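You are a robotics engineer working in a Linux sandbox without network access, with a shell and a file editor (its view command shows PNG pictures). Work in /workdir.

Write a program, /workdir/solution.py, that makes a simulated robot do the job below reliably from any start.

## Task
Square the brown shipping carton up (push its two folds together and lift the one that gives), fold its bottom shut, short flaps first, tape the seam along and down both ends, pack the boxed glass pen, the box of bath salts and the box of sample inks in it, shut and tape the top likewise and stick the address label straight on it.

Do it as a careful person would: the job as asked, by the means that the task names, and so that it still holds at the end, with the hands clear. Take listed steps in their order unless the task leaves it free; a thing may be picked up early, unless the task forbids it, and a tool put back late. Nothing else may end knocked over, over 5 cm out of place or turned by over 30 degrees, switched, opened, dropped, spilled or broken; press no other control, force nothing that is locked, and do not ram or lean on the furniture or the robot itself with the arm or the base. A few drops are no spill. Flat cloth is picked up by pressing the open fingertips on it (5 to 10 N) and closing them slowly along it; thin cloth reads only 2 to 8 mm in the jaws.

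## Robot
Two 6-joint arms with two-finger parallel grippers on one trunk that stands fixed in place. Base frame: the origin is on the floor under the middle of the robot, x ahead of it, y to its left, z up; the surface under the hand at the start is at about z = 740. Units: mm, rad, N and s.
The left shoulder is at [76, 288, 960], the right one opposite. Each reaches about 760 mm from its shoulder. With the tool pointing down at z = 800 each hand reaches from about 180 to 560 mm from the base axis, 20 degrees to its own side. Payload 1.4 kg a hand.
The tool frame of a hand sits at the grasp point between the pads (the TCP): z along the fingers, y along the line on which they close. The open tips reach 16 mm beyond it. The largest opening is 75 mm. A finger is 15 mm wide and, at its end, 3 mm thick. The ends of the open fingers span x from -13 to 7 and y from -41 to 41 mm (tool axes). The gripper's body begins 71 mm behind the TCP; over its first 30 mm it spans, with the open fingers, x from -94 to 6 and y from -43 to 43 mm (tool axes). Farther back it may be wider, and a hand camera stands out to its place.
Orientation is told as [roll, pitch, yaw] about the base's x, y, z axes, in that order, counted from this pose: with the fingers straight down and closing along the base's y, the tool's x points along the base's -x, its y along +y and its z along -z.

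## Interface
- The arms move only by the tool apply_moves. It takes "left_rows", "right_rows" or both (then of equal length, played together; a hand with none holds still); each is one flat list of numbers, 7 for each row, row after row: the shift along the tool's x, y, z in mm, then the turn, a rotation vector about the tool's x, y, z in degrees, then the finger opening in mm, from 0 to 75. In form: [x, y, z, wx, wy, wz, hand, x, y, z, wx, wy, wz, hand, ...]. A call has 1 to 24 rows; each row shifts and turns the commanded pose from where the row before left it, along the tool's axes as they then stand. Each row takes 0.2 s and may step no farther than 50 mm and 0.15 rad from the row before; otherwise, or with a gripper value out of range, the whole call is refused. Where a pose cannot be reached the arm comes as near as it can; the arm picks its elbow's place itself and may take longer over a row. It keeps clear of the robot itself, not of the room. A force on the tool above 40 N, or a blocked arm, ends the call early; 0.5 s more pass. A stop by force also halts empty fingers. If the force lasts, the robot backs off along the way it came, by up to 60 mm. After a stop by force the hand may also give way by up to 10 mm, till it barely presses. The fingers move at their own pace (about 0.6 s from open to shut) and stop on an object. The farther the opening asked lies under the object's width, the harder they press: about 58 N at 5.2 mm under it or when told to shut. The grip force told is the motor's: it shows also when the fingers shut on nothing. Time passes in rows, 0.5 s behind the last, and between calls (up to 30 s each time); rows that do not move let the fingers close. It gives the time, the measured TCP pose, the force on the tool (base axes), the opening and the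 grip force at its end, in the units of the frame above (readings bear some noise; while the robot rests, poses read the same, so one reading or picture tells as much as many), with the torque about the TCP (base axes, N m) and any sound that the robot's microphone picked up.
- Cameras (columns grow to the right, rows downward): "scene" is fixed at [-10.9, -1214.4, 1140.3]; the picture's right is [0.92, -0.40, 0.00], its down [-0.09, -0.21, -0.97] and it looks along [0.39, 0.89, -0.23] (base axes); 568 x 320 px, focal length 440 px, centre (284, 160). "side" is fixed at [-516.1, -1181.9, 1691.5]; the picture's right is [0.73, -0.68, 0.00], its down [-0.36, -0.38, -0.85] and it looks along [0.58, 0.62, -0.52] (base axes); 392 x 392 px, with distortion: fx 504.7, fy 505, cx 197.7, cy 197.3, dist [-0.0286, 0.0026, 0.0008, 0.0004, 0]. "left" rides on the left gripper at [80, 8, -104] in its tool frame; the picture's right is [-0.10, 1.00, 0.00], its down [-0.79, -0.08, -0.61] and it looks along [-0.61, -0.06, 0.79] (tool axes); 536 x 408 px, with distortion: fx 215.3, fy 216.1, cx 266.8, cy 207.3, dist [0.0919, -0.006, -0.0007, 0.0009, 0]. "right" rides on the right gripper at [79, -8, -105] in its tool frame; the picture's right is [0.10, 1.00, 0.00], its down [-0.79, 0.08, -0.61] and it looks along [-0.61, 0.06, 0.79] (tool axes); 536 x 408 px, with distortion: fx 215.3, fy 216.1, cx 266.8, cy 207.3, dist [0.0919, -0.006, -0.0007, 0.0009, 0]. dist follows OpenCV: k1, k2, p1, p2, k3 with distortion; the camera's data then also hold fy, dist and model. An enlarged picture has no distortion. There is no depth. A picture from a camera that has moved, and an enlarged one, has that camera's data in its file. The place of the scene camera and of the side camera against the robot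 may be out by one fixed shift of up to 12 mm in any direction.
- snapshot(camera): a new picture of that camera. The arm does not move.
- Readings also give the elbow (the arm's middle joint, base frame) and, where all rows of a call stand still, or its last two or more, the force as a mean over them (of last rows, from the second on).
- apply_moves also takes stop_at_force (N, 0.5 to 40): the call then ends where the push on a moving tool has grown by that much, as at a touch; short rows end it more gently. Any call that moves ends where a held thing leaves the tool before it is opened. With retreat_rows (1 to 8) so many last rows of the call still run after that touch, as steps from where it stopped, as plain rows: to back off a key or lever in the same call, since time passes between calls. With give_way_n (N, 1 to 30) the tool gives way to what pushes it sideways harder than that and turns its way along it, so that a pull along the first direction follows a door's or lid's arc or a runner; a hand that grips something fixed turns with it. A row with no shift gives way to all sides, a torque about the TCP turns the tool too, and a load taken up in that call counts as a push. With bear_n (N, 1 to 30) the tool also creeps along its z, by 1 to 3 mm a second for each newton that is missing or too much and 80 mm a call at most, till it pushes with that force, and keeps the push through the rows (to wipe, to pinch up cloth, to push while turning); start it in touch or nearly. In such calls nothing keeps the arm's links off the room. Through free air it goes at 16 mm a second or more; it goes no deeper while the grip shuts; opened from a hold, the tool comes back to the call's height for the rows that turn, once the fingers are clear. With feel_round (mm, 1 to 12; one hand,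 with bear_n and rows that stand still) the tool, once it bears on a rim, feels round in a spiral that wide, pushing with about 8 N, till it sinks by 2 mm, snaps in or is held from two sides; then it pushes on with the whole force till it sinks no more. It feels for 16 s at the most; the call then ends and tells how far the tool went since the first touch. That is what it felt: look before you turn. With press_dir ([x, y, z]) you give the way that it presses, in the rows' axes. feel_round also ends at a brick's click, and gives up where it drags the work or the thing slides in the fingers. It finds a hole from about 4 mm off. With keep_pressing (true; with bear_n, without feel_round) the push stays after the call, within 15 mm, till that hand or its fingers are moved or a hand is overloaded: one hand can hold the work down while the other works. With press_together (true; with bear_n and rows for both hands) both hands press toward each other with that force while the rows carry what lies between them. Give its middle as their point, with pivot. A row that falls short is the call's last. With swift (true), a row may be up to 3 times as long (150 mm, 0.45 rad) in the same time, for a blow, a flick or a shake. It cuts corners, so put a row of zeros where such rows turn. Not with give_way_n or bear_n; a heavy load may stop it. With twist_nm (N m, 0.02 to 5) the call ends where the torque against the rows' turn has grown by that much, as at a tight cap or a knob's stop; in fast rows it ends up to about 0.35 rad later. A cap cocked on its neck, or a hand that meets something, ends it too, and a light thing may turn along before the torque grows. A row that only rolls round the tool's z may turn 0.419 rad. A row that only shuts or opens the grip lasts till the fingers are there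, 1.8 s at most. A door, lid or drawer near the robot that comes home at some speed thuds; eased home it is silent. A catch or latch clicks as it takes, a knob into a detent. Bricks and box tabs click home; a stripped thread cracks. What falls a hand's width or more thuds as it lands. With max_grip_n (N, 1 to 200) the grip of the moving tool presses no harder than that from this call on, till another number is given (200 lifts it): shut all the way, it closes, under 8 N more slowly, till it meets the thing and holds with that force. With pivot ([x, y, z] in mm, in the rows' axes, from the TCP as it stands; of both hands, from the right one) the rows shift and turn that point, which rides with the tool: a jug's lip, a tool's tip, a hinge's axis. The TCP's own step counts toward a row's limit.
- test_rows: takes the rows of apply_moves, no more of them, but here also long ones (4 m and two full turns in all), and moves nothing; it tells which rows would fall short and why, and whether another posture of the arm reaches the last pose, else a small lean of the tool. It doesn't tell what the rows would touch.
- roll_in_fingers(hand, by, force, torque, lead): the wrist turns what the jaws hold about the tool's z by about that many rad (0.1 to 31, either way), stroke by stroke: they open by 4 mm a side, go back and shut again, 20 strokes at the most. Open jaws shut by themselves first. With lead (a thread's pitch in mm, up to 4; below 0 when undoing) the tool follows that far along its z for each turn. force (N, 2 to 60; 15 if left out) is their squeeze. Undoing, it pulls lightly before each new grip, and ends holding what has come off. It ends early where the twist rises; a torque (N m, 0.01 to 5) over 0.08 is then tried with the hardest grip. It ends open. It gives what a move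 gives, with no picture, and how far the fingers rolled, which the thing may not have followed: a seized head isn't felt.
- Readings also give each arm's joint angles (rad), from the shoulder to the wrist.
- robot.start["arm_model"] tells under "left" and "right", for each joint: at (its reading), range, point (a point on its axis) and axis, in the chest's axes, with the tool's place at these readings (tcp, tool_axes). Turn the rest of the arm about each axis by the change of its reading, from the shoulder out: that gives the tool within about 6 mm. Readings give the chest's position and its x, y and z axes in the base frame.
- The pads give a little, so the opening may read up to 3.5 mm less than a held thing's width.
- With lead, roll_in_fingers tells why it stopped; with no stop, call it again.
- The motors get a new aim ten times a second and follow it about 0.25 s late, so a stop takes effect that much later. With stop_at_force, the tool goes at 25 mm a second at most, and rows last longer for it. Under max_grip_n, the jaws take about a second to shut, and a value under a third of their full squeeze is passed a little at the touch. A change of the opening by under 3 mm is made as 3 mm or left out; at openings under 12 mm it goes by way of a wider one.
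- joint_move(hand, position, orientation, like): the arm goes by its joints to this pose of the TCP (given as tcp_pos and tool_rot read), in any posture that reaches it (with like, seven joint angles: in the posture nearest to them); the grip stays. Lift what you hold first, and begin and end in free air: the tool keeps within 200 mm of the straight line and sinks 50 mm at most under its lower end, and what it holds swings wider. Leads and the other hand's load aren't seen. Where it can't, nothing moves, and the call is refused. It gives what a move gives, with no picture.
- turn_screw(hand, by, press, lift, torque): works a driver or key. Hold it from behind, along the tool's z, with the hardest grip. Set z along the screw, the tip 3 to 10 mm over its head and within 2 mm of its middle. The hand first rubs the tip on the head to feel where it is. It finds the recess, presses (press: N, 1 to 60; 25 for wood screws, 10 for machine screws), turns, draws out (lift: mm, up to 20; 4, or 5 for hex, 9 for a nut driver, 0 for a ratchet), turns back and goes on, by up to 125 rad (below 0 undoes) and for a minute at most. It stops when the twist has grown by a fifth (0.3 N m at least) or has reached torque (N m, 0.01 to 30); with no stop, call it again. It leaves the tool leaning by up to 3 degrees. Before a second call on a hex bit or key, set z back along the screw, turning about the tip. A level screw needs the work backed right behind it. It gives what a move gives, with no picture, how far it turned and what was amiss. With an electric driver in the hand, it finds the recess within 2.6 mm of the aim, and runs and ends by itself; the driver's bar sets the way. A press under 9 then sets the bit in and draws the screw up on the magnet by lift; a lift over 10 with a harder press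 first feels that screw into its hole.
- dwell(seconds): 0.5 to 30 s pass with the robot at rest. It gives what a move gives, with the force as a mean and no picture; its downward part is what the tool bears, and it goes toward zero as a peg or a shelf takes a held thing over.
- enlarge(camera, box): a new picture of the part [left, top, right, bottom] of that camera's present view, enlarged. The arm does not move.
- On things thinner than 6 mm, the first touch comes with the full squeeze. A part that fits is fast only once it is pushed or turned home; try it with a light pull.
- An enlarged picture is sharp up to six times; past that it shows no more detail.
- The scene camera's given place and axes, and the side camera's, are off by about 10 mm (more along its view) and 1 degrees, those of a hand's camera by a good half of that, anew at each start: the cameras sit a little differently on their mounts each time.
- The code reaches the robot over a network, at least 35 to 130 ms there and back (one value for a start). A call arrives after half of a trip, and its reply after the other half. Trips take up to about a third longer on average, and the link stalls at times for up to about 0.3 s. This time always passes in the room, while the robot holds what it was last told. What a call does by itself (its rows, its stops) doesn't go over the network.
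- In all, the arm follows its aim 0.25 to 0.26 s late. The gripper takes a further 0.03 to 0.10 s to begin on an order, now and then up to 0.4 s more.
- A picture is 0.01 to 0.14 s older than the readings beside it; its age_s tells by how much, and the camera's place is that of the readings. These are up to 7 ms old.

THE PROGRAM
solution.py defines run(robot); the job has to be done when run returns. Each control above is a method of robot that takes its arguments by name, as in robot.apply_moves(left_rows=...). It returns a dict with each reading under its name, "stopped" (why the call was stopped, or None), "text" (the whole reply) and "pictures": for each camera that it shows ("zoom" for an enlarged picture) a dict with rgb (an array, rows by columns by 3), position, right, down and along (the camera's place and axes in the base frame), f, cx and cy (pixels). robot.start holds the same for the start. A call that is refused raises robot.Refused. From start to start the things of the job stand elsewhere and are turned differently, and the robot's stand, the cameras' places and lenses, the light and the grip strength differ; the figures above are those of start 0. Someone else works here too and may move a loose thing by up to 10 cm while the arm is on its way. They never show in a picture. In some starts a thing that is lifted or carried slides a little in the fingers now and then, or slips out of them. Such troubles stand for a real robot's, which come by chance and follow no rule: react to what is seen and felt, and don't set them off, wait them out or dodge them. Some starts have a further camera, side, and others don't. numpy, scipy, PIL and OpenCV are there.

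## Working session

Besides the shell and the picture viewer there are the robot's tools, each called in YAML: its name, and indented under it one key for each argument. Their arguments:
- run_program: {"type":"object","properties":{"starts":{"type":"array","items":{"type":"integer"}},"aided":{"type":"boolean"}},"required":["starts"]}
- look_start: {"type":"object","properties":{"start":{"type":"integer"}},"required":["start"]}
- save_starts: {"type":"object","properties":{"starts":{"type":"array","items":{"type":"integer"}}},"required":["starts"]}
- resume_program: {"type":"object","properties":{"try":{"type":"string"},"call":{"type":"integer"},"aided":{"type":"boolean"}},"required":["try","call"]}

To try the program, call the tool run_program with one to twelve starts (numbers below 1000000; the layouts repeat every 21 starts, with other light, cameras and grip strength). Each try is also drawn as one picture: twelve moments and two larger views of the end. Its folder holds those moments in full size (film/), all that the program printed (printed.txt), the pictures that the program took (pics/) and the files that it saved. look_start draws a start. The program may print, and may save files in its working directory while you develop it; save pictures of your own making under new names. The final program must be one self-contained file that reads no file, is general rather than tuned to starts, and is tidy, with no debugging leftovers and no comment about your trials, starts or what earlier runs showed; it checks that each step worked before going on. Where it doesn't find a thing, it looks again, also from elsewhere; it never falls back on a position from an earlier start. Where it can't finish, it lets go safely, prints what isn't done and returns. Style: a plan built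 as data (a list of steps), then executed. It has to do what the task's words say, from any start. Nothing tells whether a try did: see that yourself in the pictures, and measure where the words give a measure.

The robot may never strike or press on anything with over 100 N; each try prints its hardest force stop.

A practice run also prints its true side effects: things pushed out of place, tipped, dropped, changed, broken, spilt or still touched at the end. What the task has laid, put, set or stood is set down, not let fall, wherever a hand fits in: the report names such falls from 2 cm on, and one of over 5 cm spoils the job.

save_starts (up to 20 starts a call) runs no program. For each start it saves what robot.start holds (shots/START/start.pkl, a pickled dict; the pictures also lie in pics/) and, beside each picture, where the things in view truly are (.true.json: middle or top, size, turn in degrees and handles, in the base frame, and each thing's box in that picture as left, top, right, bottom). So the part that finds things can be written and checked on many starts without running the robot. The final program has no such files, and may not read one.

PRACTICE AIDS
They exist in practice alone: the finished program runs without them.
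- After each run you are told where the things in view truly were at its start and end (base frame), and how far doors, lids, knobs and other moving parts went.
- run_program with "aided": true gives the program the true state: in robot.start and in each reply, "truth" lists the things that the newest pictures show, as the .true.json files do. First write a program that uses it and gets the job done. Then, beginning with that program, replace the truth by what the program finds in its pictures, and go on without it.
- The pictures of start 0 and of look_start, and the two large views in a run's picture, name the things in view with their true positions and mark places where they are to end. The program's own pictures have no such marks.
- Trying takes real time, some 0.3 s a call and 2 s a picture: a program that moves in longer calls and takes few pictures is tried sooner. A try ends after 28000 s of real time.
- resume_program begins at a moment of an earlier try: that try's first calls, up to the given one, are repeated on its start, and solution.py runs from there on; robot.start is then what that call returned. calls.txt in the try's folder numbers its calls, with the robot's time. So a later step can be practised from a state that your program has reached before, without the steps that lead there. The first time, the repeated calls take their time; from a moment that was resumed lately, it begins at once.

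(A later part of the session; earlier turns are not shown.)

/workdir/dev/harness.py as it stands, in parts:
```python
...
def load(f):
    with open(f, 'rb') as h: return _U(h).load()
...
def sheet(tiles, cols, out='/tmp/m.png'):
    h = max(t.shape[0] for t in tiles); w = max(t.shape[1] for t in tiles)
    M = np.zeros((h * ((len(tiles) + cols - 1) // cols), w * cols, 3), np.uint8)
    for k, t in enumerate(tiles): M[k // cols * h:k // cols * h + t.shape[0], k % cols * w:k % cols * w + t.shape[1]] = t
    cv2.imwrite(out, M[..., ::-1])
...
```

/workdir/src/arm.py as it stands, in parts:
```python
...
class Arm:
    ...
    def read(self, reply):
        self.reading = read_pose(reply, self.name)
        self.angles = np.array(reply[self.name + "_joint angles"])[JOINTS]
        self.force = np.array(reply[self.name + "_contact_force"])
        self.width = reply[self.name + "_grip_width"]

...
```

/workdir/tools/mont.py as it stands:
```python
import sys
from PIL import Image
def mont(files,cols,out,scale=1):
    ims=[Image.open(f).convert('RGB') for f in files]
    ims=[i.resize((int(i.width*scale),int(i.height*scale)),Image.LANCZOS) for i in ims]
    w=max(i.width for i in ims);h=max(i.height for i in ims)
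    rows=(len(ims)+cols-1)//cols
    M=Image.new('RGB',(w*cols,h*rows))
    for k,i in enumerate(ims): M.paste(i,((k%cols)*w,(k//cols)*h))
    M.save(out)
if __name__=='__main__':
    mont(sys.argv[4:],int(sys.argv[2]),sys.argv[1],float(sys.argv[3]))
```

```bash
cd /workdir && cat src/cam.py src/fit.py src/carton.py src/calib.py
```

```text
# ----------------------------------------------------------------------------------------------------------------------
# Pictures, and fitting models to them
# ----------------------------------------------------------------------------------------------------------------------

TINTS = {"card": ([0.22, 0.30], [0.09, 0.12]), "table": ([0, 0], [0.07, 0.09])}


class Picture:
    """One picture with its lens. Points are given in the camera's frame: x right, y down, z ahead."""

    def __init__(self, data):
        self.rgb = np.asarray(data["rgb"], np.float32)
        self.height, self.width = self.rgb.shape[:2]
        self.focal = np.array([data["f"], data.get("fy", data["f"])])
        self.centre = np.array([data["cx"], data["cy"]]) - 0.5
        self.dist = np.array(data.get("dist", np.zeros(5)), float)
        self.read = pose(data["position"], axes(data["along"], data["right"]))
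        self.frame = self.read

    def project(self, points):
        points = np.atleast_2d(points)
        xy = points[:, :2] / np.maximum(points[:, 2:], 1.0)
        xy *= np.minimum(1, 2.2 / np.maximum(np.linalg.norm(xy, axis=1, keepdims=True), 1e-9))
        x, y = xy.T
        k1, k2, p1, p2, k3 = self.dist
        r2 = x * x + y * y
        radial = 1 + r2 * (k1 + r2 * (k2 + r2 * k3))
        bent = np.column_stack([x * radial + 2 * p1 * x * y + p2 * (r2 + 2 * x * x),
                                y * radial + p1 * (r2 + 2 * y * y) + 2 * p2 * x * y])
        return bent * self.focal + self.centre

    def rays(self, pixels):
        matrix = np.array([[self.focal[0], 0, self.centre[0]], [0, self.focal[1], self.centre[1]], [0, 0, 1]])
        stop = (cv2.TERM_CRITERIA_COUNT, 20, 0)
        xy = cv2.undistortPointsIter(np.asarray(pixels, float).reshape(-1, 1, 2), matrix, self.dist, None, None, stop)
        return np.column_stack([xy.reshape(-1, 2), np.ones(len(xy))])

    def inside(self, pixels, border=2):
        return ((pixels >= border) & (pixels <= [self.width - 1 - border, self.height - 1 - border])).all(axis=-1)

    def pixels(self, points):
        """Where points of the base frame appear."""
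        points = np.asarray(points, float)
        return self.project(apply(inv(self.frame), points.reshape(-1, 3))).reshape(points.shape[:-1] + (2,))

    def on_plane(self, pixels, height):
        """The points of a level plane that these pixels show."""
        rays = self.rays(pixels) @ self.frame[:3, :3].T
        return self.frame[:3, 3] + rays * ((height - self.frame[2, 3]) / np.minimum(rays[:, 2], -1e-3))[:, None]

    def covered(self, points, pixels):
        """Which points of the camera's frame are hidden by the hand or by the other arm."""
        u, v = np.clip(pixels.round().astype(int), 0, [self.width - 1, self.height - 1]).T
        balls = apply(inv(self.frame), self.blockers[:, :3])
        rays = points / np.linalg.norm(points, axis=1, keepdims=True)
        depth = np.clip(rays @ balls.T, 0, np.linalg.norm(points, axis=1, keepdims=True))
        aside = (balls ** 2).sum(axis=1) - 2 * depth * (rays @ balls.T) + depth ** 2
        return self.own[v, u] | (aside < (self.blockers[:, 3] + 3) ** 2).any(axis=1)

    def shows(self, points):
        """Which points of the base frame are in view."""
        seen = apply(inv(self.frame), np.reshape(points, (-1, 3)))
        pixels = self.project(seen)
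        return (self.inside(pixels) & (seen[:, 2] > 15) & ~self.covered(seen, pixels)).reshape(np.shape(points)[:-1])

    def find_grey(self):
        """The colour of the bare table, or None where too little of it is in view."""
        v, u = np.mgrid[2:self.height:5, 2:self.width:5].reshape(2, -1)
        x, y, _ = self.on_plane(np.column_stack([u, v]), TABLE).T
        colours = np.log(cv2.blur(self.rgb, (5, 5))[v, u] + 4)
        tints = -np.diff(colours, axis=1)
        bare = (x > 250) & (x < 750) & (np.abs(y + 150) < 650) & ~self.own[v, u] & (colours.mean(axis=1) > 4.2)
        bare &= (np.abs(tints[:, 0] - 0.02) < 0.13) & (np.abs(tints[:, 1] - 0.08) < 0.17)
        return np.exp(np.median(colours[bare], axis=0)) if bare.sum() > 400 else None

    @cached_property
    def colour(self):
        """The picture in units of the table's colour."""
        return ((self.rgb + 4) / self.grey).astype(np.float32)

    @cached_property
    def tint(self):
        """The logarithms of red over green and of green over blue."""
        return -np.diff(np.log(cv2.GaussianBlur(self.colour, (0, 0), 0.8)), axis=2)

    @cached_property
    def warmth(self):
        return self.colour[..., 0] - self.colour[..., 2]

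    def like(self, material):
        """How much each pixel has this material's tint, from 0 to 1."""
        centre, spread = TINTS[material]
        return np.exp(-0.5 * ((((self.tint - centre) / spread) ** 2).sum(axis=2)) ** 2).astype(np.float32)


def sample(image, pixels):
    return map_coordinates(image, [pixels[..., 1], pixels[..., 0]], order=1, mode="nearest")
def solve(residuals, x, sigma, centre=None, scale=1.0, rounds=6):
    """Robust least squares with a Gaussian prior. Gives the solution and its covariance."""
    x, sigma = np.array(x, float), np.asarray(sigma, float)
    centre = np.zeros(len(x)) if centre is None else np.asarray(centre, float)
    steps = np.diag(np.minimum(sigma, 1.0) * 1e-3)
    for _ in range(rounds):
        r = residuals(x)
        jac = np.column_stack([(residuals(x + s) - r) / s.max() for s in steps])
        step = np.zeros(len(x))
        for _ in range(5):
            weight = 1 / (1 + ((r + jac @ step) / scale) ** 2) / scale ** 2 / 4
            normal = jac.T @ (jac * weight[:, None]) + np.diag(sigma ** -2.0)
            step = -np.linalg.solve(normal, jac.T @ (weight * r) + (x - centre) / sigma ** 2)
        x += step
        if np.abs(step).max() < 0.02:
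            break
    return x, np.linalg.inv(normal)


def along(segments, spacing):
    """Evenly spread places on line segments, as segment numbers and fractions."""
    counts = np.maximum(2, np.linalg.norm(segments[:, 1] - segments[:, 0], axis=1) / spacing).astype(int)
    return np.repeat(np.arange(len(segments)), counts), np.concatenate([(np.arange(n) + 0.5) / n for n in counts])


class Edges:
    """Where the edges of a model are found in a picture.

    Segments are given in the camera's frame. With sign 1 the feature is higher on the right of a segment
    as the picture shows it, with -1 on its left, with 0 on either side."""

    def __init__(self, picture, feature, segments, search, least, sign=1, spacing=5.0, hidden=None):
        self.picture = picture
        index, part = along(segments, spacing)
        a, b = segments[index, 0], segments[index, 1]
        points = a + part[:, None] * (b - a)
        pixels = picture.project(points)
        tangent = picture.project(points + 0.01 * (b - a)) - pixels
        tangent /= np.linalg.norm(tangent, axis=1, keepdims=True) + 1e-9
        normal = tangent[:, ::-1] * [-1, 1]
        seen = picture.inside(pixels, 4) & (points[:, 2] > 15)
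        if hasattr(picture, "own"):
            seen &= ~picture.covered(points, pixels)
        if hidden is not None:
            seen &= ~hidden(points, index)
        offsets = np.arange(-search - 1.5, search + 1.6, 0.5)
        line = pixels[:, None] + offsets[None, :, None] * normal[:, None]
        profile = sum(sample(feature, line + k * tangent[:, None]) for k in (-1.2, 0, 1.2)) / 3
        slope = gaussian_filter1d(profile, 1.4, axis=1, order=1) * 2
        sign = np.broadcast_to(sign, len(segments))[index, None]
        slope = np.where(sign == 0, np.abs(slope), slope * sign)
        slope[~picture.inside(line)] = 0
        peak = (slope[:, 3:-3] >= slope[:, 2:-4]) & (slope[:, 3:-3] >= slope[:, 4:-2])
        score = np.minimum(slope[:, 3:-3], 4 * least) + 0.05 * slope[:, 3:-3]
        j = np.argmax(peak * score * (1 - 0.4 * np.abs(offsets[3:-3]) / search), axis=1) + 3
        k = np.arange(len(j))
        before, here, after = slope[k, j - 1], slope[k, j], slope[k, j + 1]
        shift = offsets[j] + 0.25 * np.clip((before - after) / np.minimum(before - 2 * here + after, -1e-6), -1, 1)
        found = seen & (here > least) & peak[k, j - 3]
        self.expected = np.bincount(index[seen], minlength=len(segments))
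        self.index, self.part, self.normal = index[found], part[found], normal[found]
        self.pixels = (pixels + shift[:, None] * normal)[found]

    def residuals(self, segments):
        a, b = segments[self.index, 0], segments[self.index, 1]
        pixels = self.picture.project(a + self.part[:, None] * (b - a)) if len(a) else self.pixels
        return ((pixels - self.pixels) * self.normal).sum(axis=1)

    def support(self, segments, within=1.0):
        """For each segment, how many of its places lie on an edge."""
        return np.bincount(self.index[np.abs(self.residuals(segments)) < within], minlength=len(self.expected))


def chain_of(points):
    points = np.asarray(points, float)
    return np.stack([points[:-1], points[1:]], axis=1)
# ----------------------------------------------------------------------------------------------------------------------
# The carton
# ----------------------------------------------------------------------------------------------------------------------

LENGTH, WIDTH, HEIGHT, FLAP, BOARD = 230.0, 150.0, 111.0, 76.0, 3.5
WALLS = ("front", "right", "back", "left")
SHORT_WALLS, LONG_WALLS = ("left", "right"), ("front", "back")
TOP, BOTTOM = 1, -1


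class Carton:
    """The carton's frame lies in its middle, x toward its right wall and z toward its top.

    The corner angle is 0 when it is flat and 90 when it is square; a flap's angle is 0 in line with its wall
    and 90 when it is shut."""

    def __init__(self, frame, corner=90.0, flaps=None):
        self.frame, self.corner = frame, corner
        self.flaps = dict(flaps or {(wall, end): 0.0 for wall in WALLS for end in (TOP, BOTTOM)})

    def copy(self, frame=None, corner=None):
        return Carton(self.frame if frame is None else frame, self.corner if corner is None else corner, self.flaps)

    def wall(self, name):
        """The frame in the middle of a wall's board, with y pointing out of the carton and z toward its top."""
        across = rot(Z, -self.corner)[:, 0]
        middle, turned = {"front": (-across * WIDTH / 2, 0), "right": (X * LENGTH / 2, -self.corner),
                          "back": (across * WIDTH / 2, 180), "left": (-X * LENGTH / 2, 180 - self.corner)}[name]
        return self.frame @ pose(middle, rot(Z, turned)) @ pose(Y * BOARD / 2)

    def flap(self, name, end, angle=None):
        """The frame in the middle of a flap's crease, with y on its outer side and z toward its free edge."""
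        angle = self.flaps[name, end] if angle is None else angle
        height = HEIGHT / 2 - (BOARD if name in SHORT_WALLS else 0)
        return self.wall(name) @ pose(Z * end * height, np.diag([end, 1.0, end]) @ rot(X, angle))

    def panels(self):
        """A box for each wall and flap."""
        boxes = {}
        for name in WALLS:
            half = np.array([WIDTH, BOARD, HEIGHT - 2 * BOARD] if name in SHORT_WALLS else [LENGTH, BOARD, HEIGHT]) / 2
            boxes[name] = Box(self.wall(name), -half, half)
            for end in (TOP, BOTTOM):
                boxes[name, end] = Box(self.flap(name, end), [3 - half[0], -BOARD / 2, 0], [half[0] - 3, BOARD / 2, FLAP])
        return boxes

    def corners(self):
        signs = np.mgrid[-1:2:2, -1:2:2, -1:2:2].reshape(3, -1).T
        return np.vstack([apply(box.frame, signs * box.half) for box in self.panels().values()])

    def rested(self):
        """The same carton, lowered or raised on to the table."""
        return self.copy(shifted(self.frame, Z * (TABLE - self.corners()[:, 2].min())))
# ----------------------------------------------------------------------------------------------------------------------
# Finding the flat carton, and calibrating the arms on it
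# ----------------------------------------------------------------------------------------------------------------------


def flat_outline():
    """The upper face's edges of the flat carton, clockwise from above, about the middle of its lower long wall."""
    def edge(*corners):
        return [[x, y, min(12.5, 7 + (x + 115) * 5.5 / 150)] for x, y in corners]
    half = [edge((-111.6, 52), (-111.6, 128)), edge((-111.6, 128), (32, 128)), edge((38, 131.4), (261.8, 131.4)),
            edge((261.8, 131.4), (261.8, 55.5)), edge((32, 128), (32, 55.5)), edge((38, 55.5), (38, 131.4))]
    return np.vstack([half, np.array(half)[:, ::-1] * [1, -1, 1]])


FLAT_OUTLINE = flat_outline()
FLAT_MIDDLE = np.array([75.0, 0, 10])


def spot_flat_carton(picture, near=None):
    """Searches a picture for the flat carton. Gives its frame and how well it fits, from 0 to 1."""
    cell = 5.0
    xs, ys = np.meshgrid(np.arange(0, 900, cell), np.arange(-800, 450, cell))
    points = np.stack([xs, ys, np.full_like(xs, TABLE + 10)], axis=-1)
    card = sample(picture.like("card"), picture.pixels(points))
    votes = ((2 * card - 1) * picture.shows(points)).astype(np.float32)
    u, v = np.meshgrid(*[np.arange(-56, 57) * cell] * 2)
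    best = (-1, None)
    for yaw in np.arange(-130, -49, 2.0):
        local = np.abs(np.stack([u, v], axis=-1) @ rot(Z, yaw)[:2, :2]) - [187, 130]
        outside = local.max(axis=-1)
        kernel = np.where(outside < 0, 1 + 2.0 * (outside > -25), -3.0 * (outside < 25)).astype(np.float32)
        score = cv2.filter2D(votes, -1, kernel / np.abs(kernel).sum(), borderType=cv2.BORDER_CONSTANT)
        allowed = (xs > 230) & (xs < 720) if near is None else np.hypot(xs - near[0], ys - near[1]) < 130
        k = np.argmax(np.where(allowed, score, -1))
        if score.flat[k] > best[0]:
            best = (score.flat[k], flat(xs.flat[k], ys.flat[k], yaw) @ pose(-FLAT_MIDDLE * [1, 1, 0]))
    return best[1], best[0]


def outline_edges(picture, view, search):
    return Edges(picture, picture.warmth, apply(view, FLAT_OUTLINE), search, 0.04, spacing=6)


def fit_flat_carton(picture, frame):
    """Lays the flat carton's outline on a picture. Gives its edges and its pose for the camera, or None."""
    start, x = inv(picture.frame) @ frame, np.zeros(6)
    middle = pose(FLAT_MIDDLE)
    for search, scale in ((16, 3), (10, 2), (6, 1), (3, 0.5), (2, 0.4)):
        outline = lambda x: apply(start @ middle @ twist(x) @ inv(middle), FLAT_OUTLINE)
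        edges = outline_edges(picture, start @ middle @ twist(x) @ inv(middle), search)
        if search > 8:
            keep = edges.index % 6 < 4
            edges.index, edges.part, edges.normal, edges.pixels = (a[keep] for a in (edges.index, edges.part, edges.normal, edges.pixels))
        if len(edges.index) < 40:
            return None
        x, _ = solve(lambda x: edges.residuals(outline(x)), x, [20, 20, 12, 3, 3, 4], scale=scale)
    support = edges.support(outline(x))
    if support.sum() < 0.7 * edges.expected.sum() or (support >= 5).sum() < 7:
        return None
    return edges, start @ middle @ twist(x) @ inv(middle)


class Calibration:
    """Finds the errors of both arms, and where the flat carton lies, from pictures of it."""

    def __init__(self, rig):
        self.rig, self.views, self.places = rig, [], []

    def camera(self, arm, bent, errors):
        return arm.base(errors) @ arm.motors.forward(bent + np.radians(errors[:6])) @ arm.mount @ twist(errors[11:])

    def add(self, picture):
        """Takes a picture in, if it shows the carton well enough."""
        fit = fit_flat_carton(picture, self.carton) if self.places else None
        if fit is None:
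            frame, score = spot_flat_carton(picture)
            fit = fit_flat_carton(picture, frame) if score > 0.35 else None
        if fit is None:
            return False
        seen = picture.frame @ fit[1]
        known = sum(view[0].arm is picture.arm for view in self.views) >= 2
        if not self.places or np.linalg.norm(apply(seen, FLAT_MIDDLE) - apply(self.carton, FLAT_MIDDLE)) > (14 if known else 40):
            self.places.append([seen[0, 3], seen[1, 3], heading(seen[:, 0])])
        self.views.append((picture, fit[0], len(self.places) - 1))
        self.update()
        return True

    @property
    def carton(self):
        return flat(*self.places[-1])

    def update(self):
        n, arms = len(ERROR_SPREAD), self.rig.arms

        def residuals(arm, x):
            result = [np.zeros(0)]
            for picture, edges, place in self.views:
                if picture.arm is arm:
                    view = inv(self.camera(arm, picture.bent, x[:n])) @ flat(*x[n + 3 * place:n + 3 * place + 3])
                    result.append(edges.residuals(apply(view, FLAT_OUTLINE))[::2])
            return np.concatenate(result)

        cache = {}

        def both(x):
            parts = []
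            for k, arm in enumerate(arms):
                own = np.r_[x[k * n:(k + 1) * n], x[2 * n:]]
                key = (k, own.tobytes())
                if key not in cache:
                    cache[key] = residuals(arm, own)
                parts.append(cache[key])
            return np.concatenate(parts)

        x = np.concatenate([arm.errors for arm in arms] + self.places)
        sigma = np.r_[ERROR_SPREAD, ERROR_SPREAD, [100.0] * (3 * len(self.places))]
        centre = np.r_[np.zeros(2 * n), x[2 * n:]]
        for scale in (5, 1.5):
            x, covariance = solve(both, x, sigma, centre, scale, rounds=2)
        self.misfit = np.median(np.abs(both(x)))
        self.places = list(x[2 * n:].reshape(-1, 3))
        for k, arm in enumerate(arms):
            arm.calibrate(x[k * n:(k + 1) * n])
        for picture, _, _ in self.views:
            picture.frame = self.camera(picture.arm, picture.bent, picture.arm.errors)

    def next_view(self, arm):
        """The free posture from which another picture of the carton tells most about this arm."""
        def slopes(bent):
            here = self.camera(arm, bent, arm.errors)
            moves = [inv(here) @ self.camera(arm, bent, arm.errors + 0.01 * step) for step in np.diag(ERROR_SPREAD)]
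            return np.array([np.r_[m[:3, 3], np.degrees(logm(m[:3, :3])) / 0.25] for m in moves]).T * 100

        known = np.eye(len(ERROR_SPREAD))
        for picture, _, _ in self.views:
            if picture.arm is arm:
                known += slopes(picture.bent).T @ slopes(picture.bent)
        random, middle = self.rig.random, apply(self.carton, FLAT_MIDDLE)
        eyes = random.uniform([180, middle[1] - 230, 940], [600, middle[1] + 280, 1130], (500, 3))
        goals = [aimed(arm, eye, middle + random.normal(0, 20, 3), random.uniform(-110, 110), 14) for eye in eyes]
        qs, good = arm.postures(goals)
        qs = qs[good]
        qs = qs[self.rig.clearance(arm, qs) > 40]
        best = (-1, None)
        for q in qs[:60]:
            corners = apply(inv(arm.chain.forward(q) @ arm.camera) @ self.carton, FLAT_OUTLINE.reshape(-1, 3))
            pixels = arm.lens.project(corners)
            if (arm.lens.inside(pixels) & (pixels[:, 1] < 290)).mean() > 0.8:
                jac = slopes(q - np.radians(arm.errors[:6]))
                best = max(best, (np.linalg.slogdet(known + jac.T @ jac)[1], q), key=lambda b: b[0])
        return best[1]


def aimed(arm, eye, at, roll=0.0, above=20.0):
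    """The tool's pose that puts its camera at the eye, with a point so many degrees above the picture's middle."""
    sight = unit(np.asarray(at, float) - eye)
    ahead = unit((np.asarray(at, float) - arm.chain.points[0]) * [1, 1, 0]) + 0.6 * Z
    return pose(eye, axes(sight, np.cross(ahead, sight)) @ rot(Z, roll) @ rot(X, -above)) @ inv(arm.camera)
```

```bash
cd /workdir && cat dev/harness.py exp/common.py exp/sq.py exp/man.py exp/e6.py exp/e5.py exp/e4.py exp/e3.py tools/lib.py build.sh
```

```text
# ---- development harness (never part of the final program) ----
import pickle, os, sys, time, traceback, io
np.set_printoptions(suppress=True, linewidth=220, precision=1)
class _P(pickle.Pickler):
    def persistent_id(self, o):
        if isinstance(o, type) and globals().get(o.__name__) is o and o.__module__ == __name__: return ('cls', o.__name__)
        if isinstance(o, Tap): return ('tap', '')
    def reducer_override(self, o):
        c = type(o)
        if globals().get(c.__name__) is c and c.__module__ == __name__ and not isinstance(o, BaseException):
            d = dict(o.__dict__)
            if c is Picture:
                d = {k: v for k, v in d.items() if k not in ('colour','tint','warmth')}; d['rgb'] = d['rgb'].astype(np.uint8)
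            return object.__new__, (c,), d
        return NotImplemented
class _U(pickle.Unpickler):
    def persistent_load(self, p): return globals()[p[1]] if p[0] == 'cls' else globals().get('TAP')
def _fix(self, d):
    self.__dict__.update(d); self.rgb = self.rgb.astype(np.float32)
Picture.__setstate__ = _fix
def dump(o, f):
    with open(f, 'wb') as h: _P(h).dump(o)
def load(f):
    with open(f, 'rb') as h: return _U(h).load()
SHORT = lambda n: n.replace('brown shipping carton', 'c').replace(' flap', '').replace('box of ', '').replace('boxed glass ', '').replace(' ', '_')
class Tap:
    def __init__(s, robot):
        s.robot = robot; s.start = robot.start; s.Refused = robot.Refused; s.n = 0; s.truth = {}; s.log = []; s.see(robot.start); s.verbose = True
    def see(s, r):
        for t in r.get('truth') or []: s.truth[SHORT(t['name'])] = dict(t, n=s.n)
    def __getattr__(s, name):
        def f(**kw):
            r = getattr(s.robot, name)(**kw); s.n += 1; s.see(r)
            extra = [l for l in r['text'].split('\n') if not l.startswith(('time', 'left_', 'right_', 'chest', 'left joints', 'right joints', 'taken')) and 'of its own' not in l]
            if extra or r['stopped']: print('  >>', s.n, r['stopped'] or '', [e[:200] for e in extra])
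            s.log.append(dict(n=s.n, name=name, r={k: v for k, v in r.items() if k not in ('pictures', 'text')}))
            return r
        return f
def hinges():
    t = TAP.truth; g = lambda k: ('%4.0f' % t[k]['now'] + ('' if t[k]['n'] == TAP.n else '?')) if k in t else '   -'
    c = t.get('c', {})
    return 'walls' + g('c_right_wall') + g('c_back_wall') + g('c_left_wall') + ' bot(l,r,f,b)' + ''.join(g(f'c_{k}_bottom') for k in ('left', 'right', 'front', 'back')) + ' top' + ''.join(g(f'c_{k}_top') for k in ('left', 'right', 'front', 'back')) + f" c{c.get('centre')} yaw {c.get('yaw')} tilt {c.get('tilt')}" + ('' if c.get('n') == TAP.n else '?')
def show(*arms, tag=''):
    for a in arms:
        print(TAP.n, tag, a.name[0], 'tip', apply(a.tool, TIP), 'err', apply(a.tool, TIP) - apply(a.target, TIP), 'dq', np.degrees(a.q - a.goal), 'F', a.force, 'w', a.width)
def scene(name, cam='scene', at=None, span=500):
    p = Picture(TAP.start['pictures'][cam]) if cam in TAP.start.get('pictures', {}) else TAP.cams[cam]
    if at is None: d = TAP.snapshot(camera=cam)['pictures'][cam]
    else:
        c = apply(inv(p.read), at); u, v = p.project(c)[0]; hh = min(p.focal[0] * span / 2 / c[2], p.height / 2); hw = min(hh * p.width / p.height, p.width / 2)
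        u = np.clip(u, hw, p.width - hw); v = np.clip(v, hh, p.height - hh)
        d = TAP.enlarge(camera=cam, box=[int(u - hw), int(v - hh), int(u + hw), int(v + hh)])['pictures']['zoom']
    cv2.imwrite(f'v{TAP.n:04d}_{name}.png', d['rgb'][..., ::-1])
def checkpoint(job, name):
    dump(dict(job=job, n=TAP.n, truth=TAP.truth, cams=TAP.cams), f'ck_{TAP.n:04d}_{name}.pkl'); print('CHECKPOINT', TAP.n, name)
def begin(robot, resume=None):
    global TAP
    TAP = Tap(robot)
    if resume:
        import glob
        d = load(sorted(glob.glob('/workdir/runs/' + resume))[-1]); TAP.n = d['n']; TAP.truth = d['truth']; TAP.cams = d['cams']; TAP.see(robot.start)
        return d['job']
    TAP.cams = {c: Picture(p) for c, p in robot.start['pictures'].items()}
def draw(im, pic, segs, col, scale=1):
    for a, b in segs:
        P = np.linspace(a, b, 10); P = P[P[:, 2] > 10]
        if len(P) > 1: cv2.polylines(im, [(((pic.project(P) + .5) * scale - .5) * 16).round().astype(np.int32)], False, col, 1, cv2.LINE_AA, 4)
def sheet(tiles, cols, out='/tmp/m.png'):
    h = max(t.shape[0] for t in tiles); w = max(t.shape[1] for t in tiles)
    M = np.zeros((h * ((len(tiles) + cols - 1) // cols), w * cols, 3), np.uint8)
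    for k, t in enumerate(tiles): M[k // cols * h:k // cols * h + t.shape[0], k % cols * w:k % cols * w + t.shape[1]] = t
    cv2.imwrite(out, M[..., ::-1])
def truth_carton(t=None, G=np.eye(4)):
    t = t or TAP.truth; parts = {k: v for k, v in t.items() if k.startswith('c_') and 'now' in v}
    newest = max(v.get('n', 0) for v in parts.values()); fresh = {k: v for k, v in parts.items() if v.get('n', 0) == newest}
    ws = [(v.get('n', 0), v['now'] if 'back' not in k else 180 - v['now']) for k, v in parts.items() if k.endswith('wall')]
    c = Carton(np.eye(4), max(ws)[1] if ws else 2.0)
    for (w, e) in c.flaps:
        k = f"c_{w}_{'top' if e > 0 else 'bottom'}"
        if k in parts: c.flaps[w, e] = parts[k]['now']
    P = c.panels(); A, B = [], []
    for k, v in fresh.items():
        _, w, kind = k.split('_')
        if kind == 'wall': A.append(P[w].frame[:3, 3]); B.append(v['centre'])
        else:
            e = 1 if kind == 'top' else -1
            A += [P[w, e].frame[:3, 3], c.flap(w, e)[:3, 3]]; B += [v['centre'], v['pivot']]
    A, B = np.array(A), np.array(B, float); r = Rotation.align_vectors(B - B.mean(0), A - A.mean(0))[0].as_matrix()
    c.frame = pose(B.mean(0) - r @ A.mean(0), r); c.misfit = np.abs(apply(c.frame, A) - B).max(); c.frame = G @ c.frame
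    return c
def describe(c):
    f = c.frame
    return f"at {f[:3,3]} x {f[:3,0].round(2).tolist()} z {f[:3,2].round(2).tolist()} corner {c.corner:.1f} bot(f,r,b,l) {np.array([c.flaps[w,-1] for w in WALLS])} top {np.array([c.flaps[w,1] for w in WALLS])}"
class Job: pass
def truth_obstacles(rig, board_x):
    t=TAP.truth
    for k in ('pen','bath_salts','sample_inks','red_tape_gun','label_feeder'):
        if k in t:
            s=np.array(t[k]['size']); rig.obstacles[k]=[Box(pose(t[k]['centre'],rot(Z,t[k]['yaw'])),-s/2,s/2)]
    rig.obstacles['board']=[Box(pose([board_x,-200,TABLE],rot(Y,20)),[0,-300,0],[200,300,320])]
def park(rig,arm):
    rig.travel(arm,np.array([-0.5,-0.2,1.9,1.2,1.57,0]))
def calibrate(job,views=7):
    rig=job.rig; cal=job.cal=Calibration(rig)
    for a in rig.arms[::-1]:
        p=Picture(rig.robot.start['pictures'][a.name]); print('mount',a.find_mount(p)); cal.add(rig.placed(a,p))
    for a in rig.arms[::-1]:
        park(rig,rig.other(a))
        for k in range(views):
            rig.travel(a,cal.next_view(a)); ok=cal.add(rig.look(a)); print(a.name,ok,round(cal.misfit,2),cal.places)
        print(a.errors)
def tframe(job,k):
    t=TAP.truth[k]; return job.G@pose(t['centre'],rot(Z,t['yaw']))
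def t_obstacles(job):
    for k in ('pen','bath_salts','sample_inks','red_tape_gun','label_feeder'):
        if k in TAP.truth:
            s=np.array(TAP.truth[k]['size']); job.rig.obstacles[k]=[Box(tframe(job,k),-s/2,s/2)]
def move_good(job,k,to):
    rig=job.rig; L=rig.left; F=tframe(job,k); s=np.array(TAP.truth[k]['size']); to=flat(*to,z=F[2,3])
    gs=[pose([0,0,s[2]/2-8],rot(Z,a)@rot(Y,t)@DOWN) for a in (0,180) for t in (0,-20,20,-35,35)]
    up=lambda T,h=90: shifted(T,Z*h)
    del rig.obstacles[k]
    ways=[[up(F@g),F@g,up(F@g),up(blend(F,to,.5)@g),up(to@g),to@g] for g in gs]
    i,q,sc=rig.choose(L,ways,np.array([0,2,2,4,4]*2),ignore=('arm','table'),room=-2); print(k,i,sc); w=ways[i]
    rig.fingers({L:75}); rig.travel(L,q[0]); rig.settle(L); rig.straight({L:w[1]}); rig.settle(L)
    rig.fingers({L:0},max_grip_n=15); rig.fingers({L:0}); print('width',L.width)
    rig.straight({L:w[2:]}); rig.settle(L); rig.fingers({L:75},max_grip_n=200); rig.straight({L:w[4]})
    rig.obstacles[k]=[Box(to,-s/2,s/2)]
def wall():
    t=TAP.truth; return [t[k]['now'] for k in ('c_right_wall','c_left_wall')],t['c']['centre'],t['c']['yaw'],t['c']['tilt']
class Sq:
    def __init__(s,job):
        s.job=job; s.rig=job.rig; s.L,s.R=job.rig.arms; s.C=job.C; s.ex,s.ey=s.C[:3,0],s.C[:3,1]
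    def hand(s,p,tilt,pitch=0):
        r=rot(s.ex,pitch)@axes(-Z*np.cos(np.radians(tilt))+s.ex*np.sin(np.radians(tilt)),-s.ey); return pose(apply(s.C,p)-r@TIP,r)
    def loc(s,a): return apply(inv(s.C),apply(a.tool,TIP))
    def go(s,goals,n=4):
        Q={a:a.follow([blend(a.target,p,(k+1)/n) for k in range(n)]) for a,(p,f) in goals.items()}
        P={a:np.linspace(a.push,a.bend_for(Q[a][-1],f),n+1)[1:] for a,(p,f) in goals.items()}
        s.rig.play(Q,P)
    def say(s,tag): print(tag,'L',s.loc(s.L),'R',s.loc(s.R),s.C[:3,:3].T@s.R.force,wall()[0][0],TAP.truth['c_right_wall']['pivot'])
    def corner(s,th,out=0):
        a=np.radians(th); return np.array([115+150*np.cos(a)+(3.5+out)*np.sin(a)+5-max(th-90,0)/15,0,150*np.sin(a)-3.2-out*np.cos(a)+max(th-90,0)/10])
    def hr(s,th,out=0): return s.hand(s.corner(th,out),np.interp(th,[0,30,80,110],[0,-10,-10,15]))
    def force(s,th):
        f=np.interp(th,[2,5,8,12,20,30,45,60,90],[24,24,22,19,14,10,7,5,4]); d=unit(s.corner(th)-[-115,0,0])
        return -s.C[:3,:3]@d*f-Z*np.interp(th,[90,110],[0,4])
    def bend(s,a,b,step=12):
        for th in np.linspace(a,b,2+int(abs(b-a)/step))[1:]:
            f=s.force(th); g={s.R:(s.hr(th),f)}
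            if th<112: g[s.L]=(s.hand([-117,0,1],np.interp(th,[60,100],[45,55])),-f*[1,1,0]-Z*(2+np.linalg.norm(f)*.15))
            else: g[s.L]=(s.hand([-300,0,30],55),0*Z)
            s.go(g,4 if th<112 or s.loc(s.L)[0]<-200 else 8); s.say(round(th))
    def release(s,a):
        s.go({s.R:(s.hr(a),0*Z)})
        for th in np.arange(a-10,a-70,-15): s.go({s.R:(s.hr(th,3),0*Z)},3)
        s.go({s.R:(s.hr(th,40),0*Z)}); s.say('released')
    def start(s):
        rig,L,R=s.rig,s.L,s.R; rig.fingers({L:0,R:0})
        rig.travel(L,s.hand([-135,0,50],45)); rig.travel(R,s.hand([285,0,50],0)); rig.settle(L,R)
        rig.straight({L:s.hand([-124,0,1.5],45),R:s.hand([280,0,2],0)}); rig.settle(R,within=0.6)
        s.go({L:(s.hand([-117,0,1],45),-Z*2),R:(s.hr(2),0*Z)}); s.bend(2,2); s.bend(2,8,3); s.bend(8,30,6)
def see(job,tag=''):
    c=job.c=truth_carton(G=job.G); job.rig.obstacles.pop('c',None)
    job.rig.obstacles.update({k:[b] for k,b in c.panels().items()}); print(TAP.n,tag,describe(c)); return c
PANELS=tuple(Carton(np.eye(4)).panels())
def clamp(job,goal,force=5,lift=25):
    """both hands on the end walls; carry the carton to goal"""
    rig=job.rig; c=job.c; n=6; frames=[]
    for k in range(n+1):
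        f=c.copy(blend(c.frame,goal,k/n)).rested().frame; frames.append(shifted(f,Z*lift*(0<k<n)))
    frames=[frames[0],shifted(frames[0],Z*lift)]+frames[1:-1]+[shifted(frames[-1],Z*lift),frames[-1]]
    plans={}
    for arm in rig.arms:
        name=max(SHORT_WALLS,key=lambda w:arm.side*c.wall(w)[1,3]); W=inv(c.frame)@c.wall(name); ways=[]; opts=[]; costs=[]
        for beta in (10,25,35,42):
            for psi in range(0,360,10):
                for s in (1,-1):
                    d=rot(Y,psi)@X; r=axes(-np.cos(np.radians(beta))*Y+np.sin(np.radians(beta))*d,-s*Y)
                    g=W@pose(Y*BOARD/2-r@[1+5*s,0,16],r); out=shifted(g,W[:3,1]*22)
                    if (c.frame@g)[2,2]>.1: continue
                    ways.append([frames[0]@out]+[f@g for f in frames]+[frames[-1]@out]); opts.append((beta,psi,s))
        ways=np.array(ways)
        hb=arm.hand_balls(75); hb=hb[hb[:,2]<0]
        ok=np.array([min((b.distance(apply(w[1],hb[:,:3]))-hb[:,3]).min() for b in c.panels().values())>1 for w in ways])
        k,q,sc=rig.choose(arm,ways[ok],ignore=PANELS+('arm',),grip=75)
        if k is None: print(arm.name,'no way'); return False
        print(arm.name,np.array(opts)[ok][k],round(sc,1)); plans[arm]=(ways[ok][k],q,[-(f@W)[:3,1]*force for f in frames])
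    rig.fingers({a:75 for a in rig.arms})
    for a,(w,q,f) in plans.items(): rig.travel(a,q[0])
    rig.settle(*rig.arms,within=2)
    rig.straight({a:[w[1],w[1]] for a,(w,q,f) in plans.items()},{a:[0*Z,f[0]] for a,(w,q,f) in plans.items()},rows=3); show(*rig.arms); see(job,'clamped')
    rig.straight({a:w[2:6] for a,(w,q,f) in plans.items()},{a:f[1:5] for a,(w,q,f) in plans.items()},step=15,degrees=4); show(*rig.arms); see(job,'half'); scene('half',at=goal[:3,3],span=600)
    rig.straight({a:w[6:-1] for a,(w,q,f) in plans.items()},{a:f[5:] for a,(w,q,f) in plans.items()},step=15,degrees=4); show(*rig.arms); see(job,'down')
    rig.straight({a:[w[-2],w[-1]] for a,(w,q,f) in plans.items()},rows=3); see(job,'free'); return True
def lying(x,y,yaw): return pose([x,y,0],rot(Z,yaw)@axes(X,-Y))
def run(robot):
    job=begin(robot,'013*/ck_0152*'); s=Sq(job); rig=job.rig; L,R=rig.arms
    for a in rig.arms: a.thrust=np.zeros(3)
    for k in range(4): s.go({s.R:(shifted(s.R.target,(s.ex*.6+Z*.8)*22),0*Z)},2)
    see(job); t_obstacles(job)
    clamp(job,lying(390,-160,-10)) and clamp(job,pose([390,-160,0],rot(Y,0)@rot(Z,-10)@axes(-Z,-Y)))
    scene('up',at=job.c.frame[:3,3],span=600); checkpoint(job,'up')
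def run(robot):
    job=begin(robot,'013*/ck_0152*'); s=Sq(job); rig=job.rig; L,R=rig.arms
    for k in range(4): s.go({s.R:(shifted(s.R.target,(s.ex*.6+Z*.8)*22),0*Z)},2)
    rig.obstacles['c']=[Box(tframe(job,'c'),[-120,-133,0],[120,133,157])]
    rig.fingers({L:75,R:75}); park(rig,L)
    for t in (5,30): rig.call('dwell',seconds=t); s.say(t)
    Gn=tframe(job,'red_tape_gun'); Gn[2,3]=TABLE; pics=[]
    for eye,at in (((20,0,230),(20,0,30)),((-80,-10,190),(-80,-10,30)),((130,-40,130),(130,-40,30)),((90,-130,100),(130,-40,30)),((110,60,110),(130,-40,30)),((-40,-130,120),(-40,-20,30)),((-60,90,150),(-40,0,30)),((190,-60,140),(130,-40,30))):
        opts=[(r,ab) for r in range(-150,181,30) for ab in (10,20,30,36)]
        k,q,sc=rig.choose(R,[[aimed(R,apply(Gn,eye),apply(Gn,at),r,ab)] for r,ab in opts],np.array([ab/10 for r,ab in opts]),room=6)
        print(eye,k is not None and opts[k])
        if k is None: continue
        rig.travel(R,q[0]); pics.append(rig.look(R)); pics.append(rig.look(R,apply(Gn,at),110 if at[0]>100 else 200))
    print(TAP.truth['red_tape_gun']); dump(dict(pics=pics,G=Gn),'gun.pkl')
    park(rig,R); checkpoint(job,'free')
def run(robot):
    job=begin(robot,'005*/ck_0037*'); rig=job.rig; L,R=rig.arms
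    job.G=job.C@inv(flat(353,-154,-77)); print(job.G)
    TAP.truth['red_tape_gun']=dict(centre=[532,-566,769],yaw=26,size=[307,125,58],n=0)
    TAP.truth.setdefault('label_feeder',dict(centre=[607,67,777],yaw=-85,size=[120,118,75],n=0))
    t_obstacles(job)
    move_good(job,'bath_salts',(500,380,0)); move_good(job,'sample_inks',(400,330,-150)); move_good(job,'pen',(290,330,80))
    park(rig,L); checkpoint(job,'clear')
def run(robot):
    job=begin(robot,'013*/ck_0152*'); s=Sq(job); rig=job.rig
    scene('a',at=apply(s.C,[50,0,70]))
    def rel():
        for k in range(5): s.go({s.R:(shifted(s.R.target,(s.ex*.6+Z*.8)*22),0*Z)},2); s.say(k)
    rel(); scene('b',at=apply(s.C,[50,0,70]))
    for t in (5,30,30): rig.call('dwell',seconds=t); s.say(t)
    checkpoint(job,'free')
import pickle,sys,glob,json,os
for _f in open('/workdir/src/ORDER').read().split(): exec(compile(open('/workdir/src/'+_f).read(),_f,'exec'))
exec(open('/workdir/dev/harness.py').read())
class FakeRobot:
    class Refused(Exception): pass
    def __init__(s,n): s.start=pickle.load(open(f'/workdir/shots/{n}/start.pkl','rb'))
def truth_of(n):
    return {SHORT(t['name']):t for f in glob.glob(f'/workdir/shots/{n}/pics/*.true.json') for t in json.load(open(f))['things']}
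def carton_of(t):
    if 'c' in t: return flat(*t['c']['centre'][:2],t['c']['yaw'])
    w=t.get('c_back_wall') or t['c_right_wall']; yaw=heading(-np.array(w['axis']))-90
    T=flat(*w['pivot'][:2],yaw); return T@pose([-265 if 'c_back_wall' in t else -115,0,0])
#!/bin/bash
# build.sh [extra files...]: sources + harness + extras -> solution.py ; no extras = final program
cd /workdir
python3 - "$@" <<'P'
import sys
parts=[open('src/'+f).read().strip('\n') for f in open('src/ORDER').read().split()]
if len(sys.argv)>1: parts+=[open(f).read().strip('\n') for f in ['dev/harness.py']+sys.argv[1:]]
s='\n\n\n'.join(parts)+'\n'
compile(s,'solution.py','exec'); open('solution.py','w').write(s)
P
```

View /workdir/runs/016_start4/v0175_half.png

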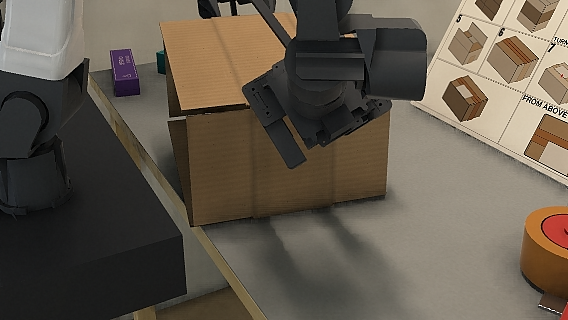

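View /workdir/runs/016_start4/film.png

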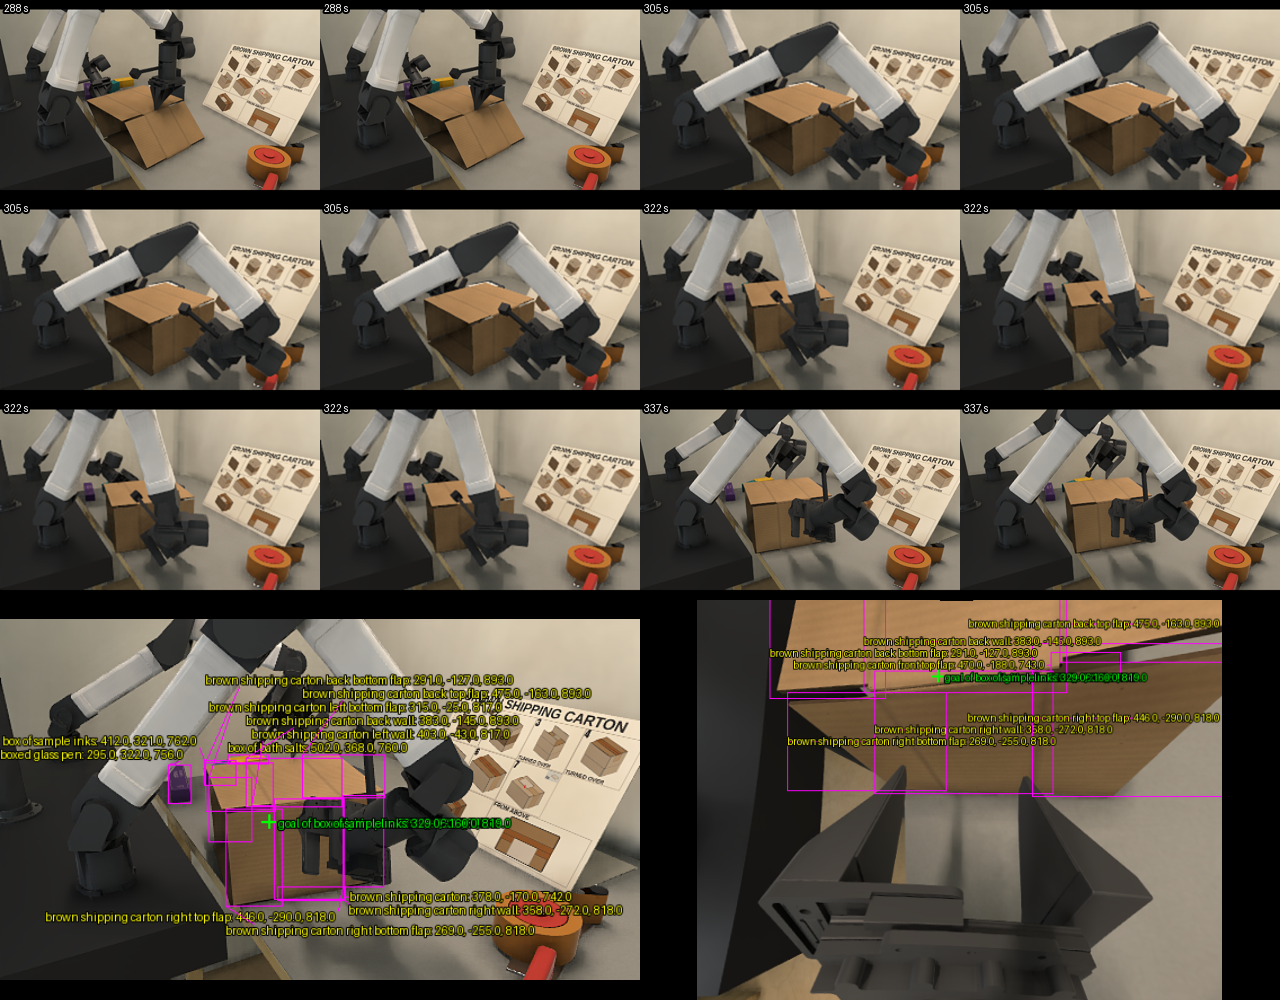

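```bash
cd /workdir && ls start0/pics; python3 tools/mont.py /tmp/m.png 2 1.5 start0/pics/000_scene.png start0/pics/000_side.png start0/pics/000_left.png start0/pics/000_right.png
```

```text
000_left.json
000_left.png
000_right.json
000_right.png
000_scene.json
000_scene.png
000_side.json
000_side.png
```

View /tmp/m.png

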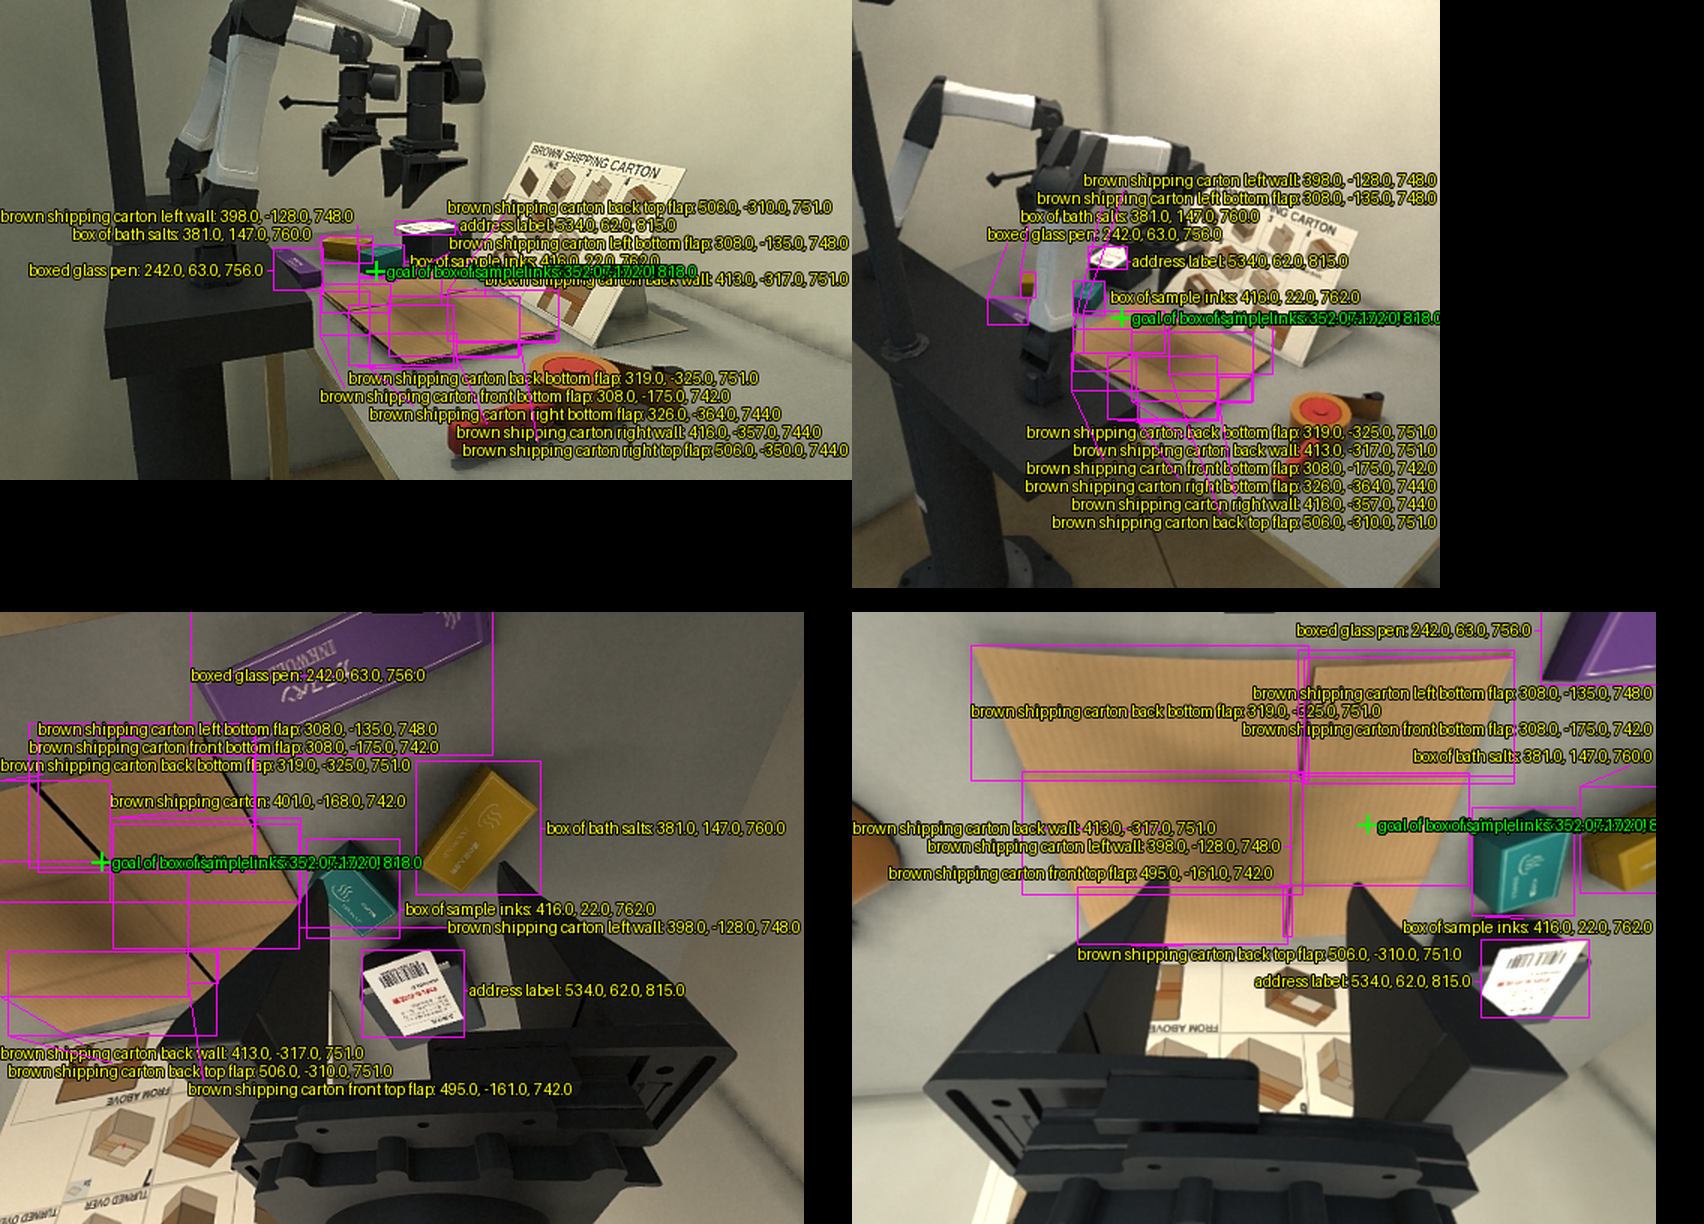

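```bash
cd /workdir && sed -i "s/'right joints', 'taken'))/'right joints', 'taken', 'stops so far', 'stopped in'))/" dev/harness.py && cat > /tmp/g.py <<'E'
exec(open('/workdir/tools/lib.py').read())
d=load(glob.glob('/workdir/runs/015*/gun.pkl')[0]); P=d['pics']; print(len(P))
sheet([p.rgb.astype(np.uint8)[:408,:536] for p in P[1::2]],3)
E
python3 /tmp/g.py
```

```text
6
```

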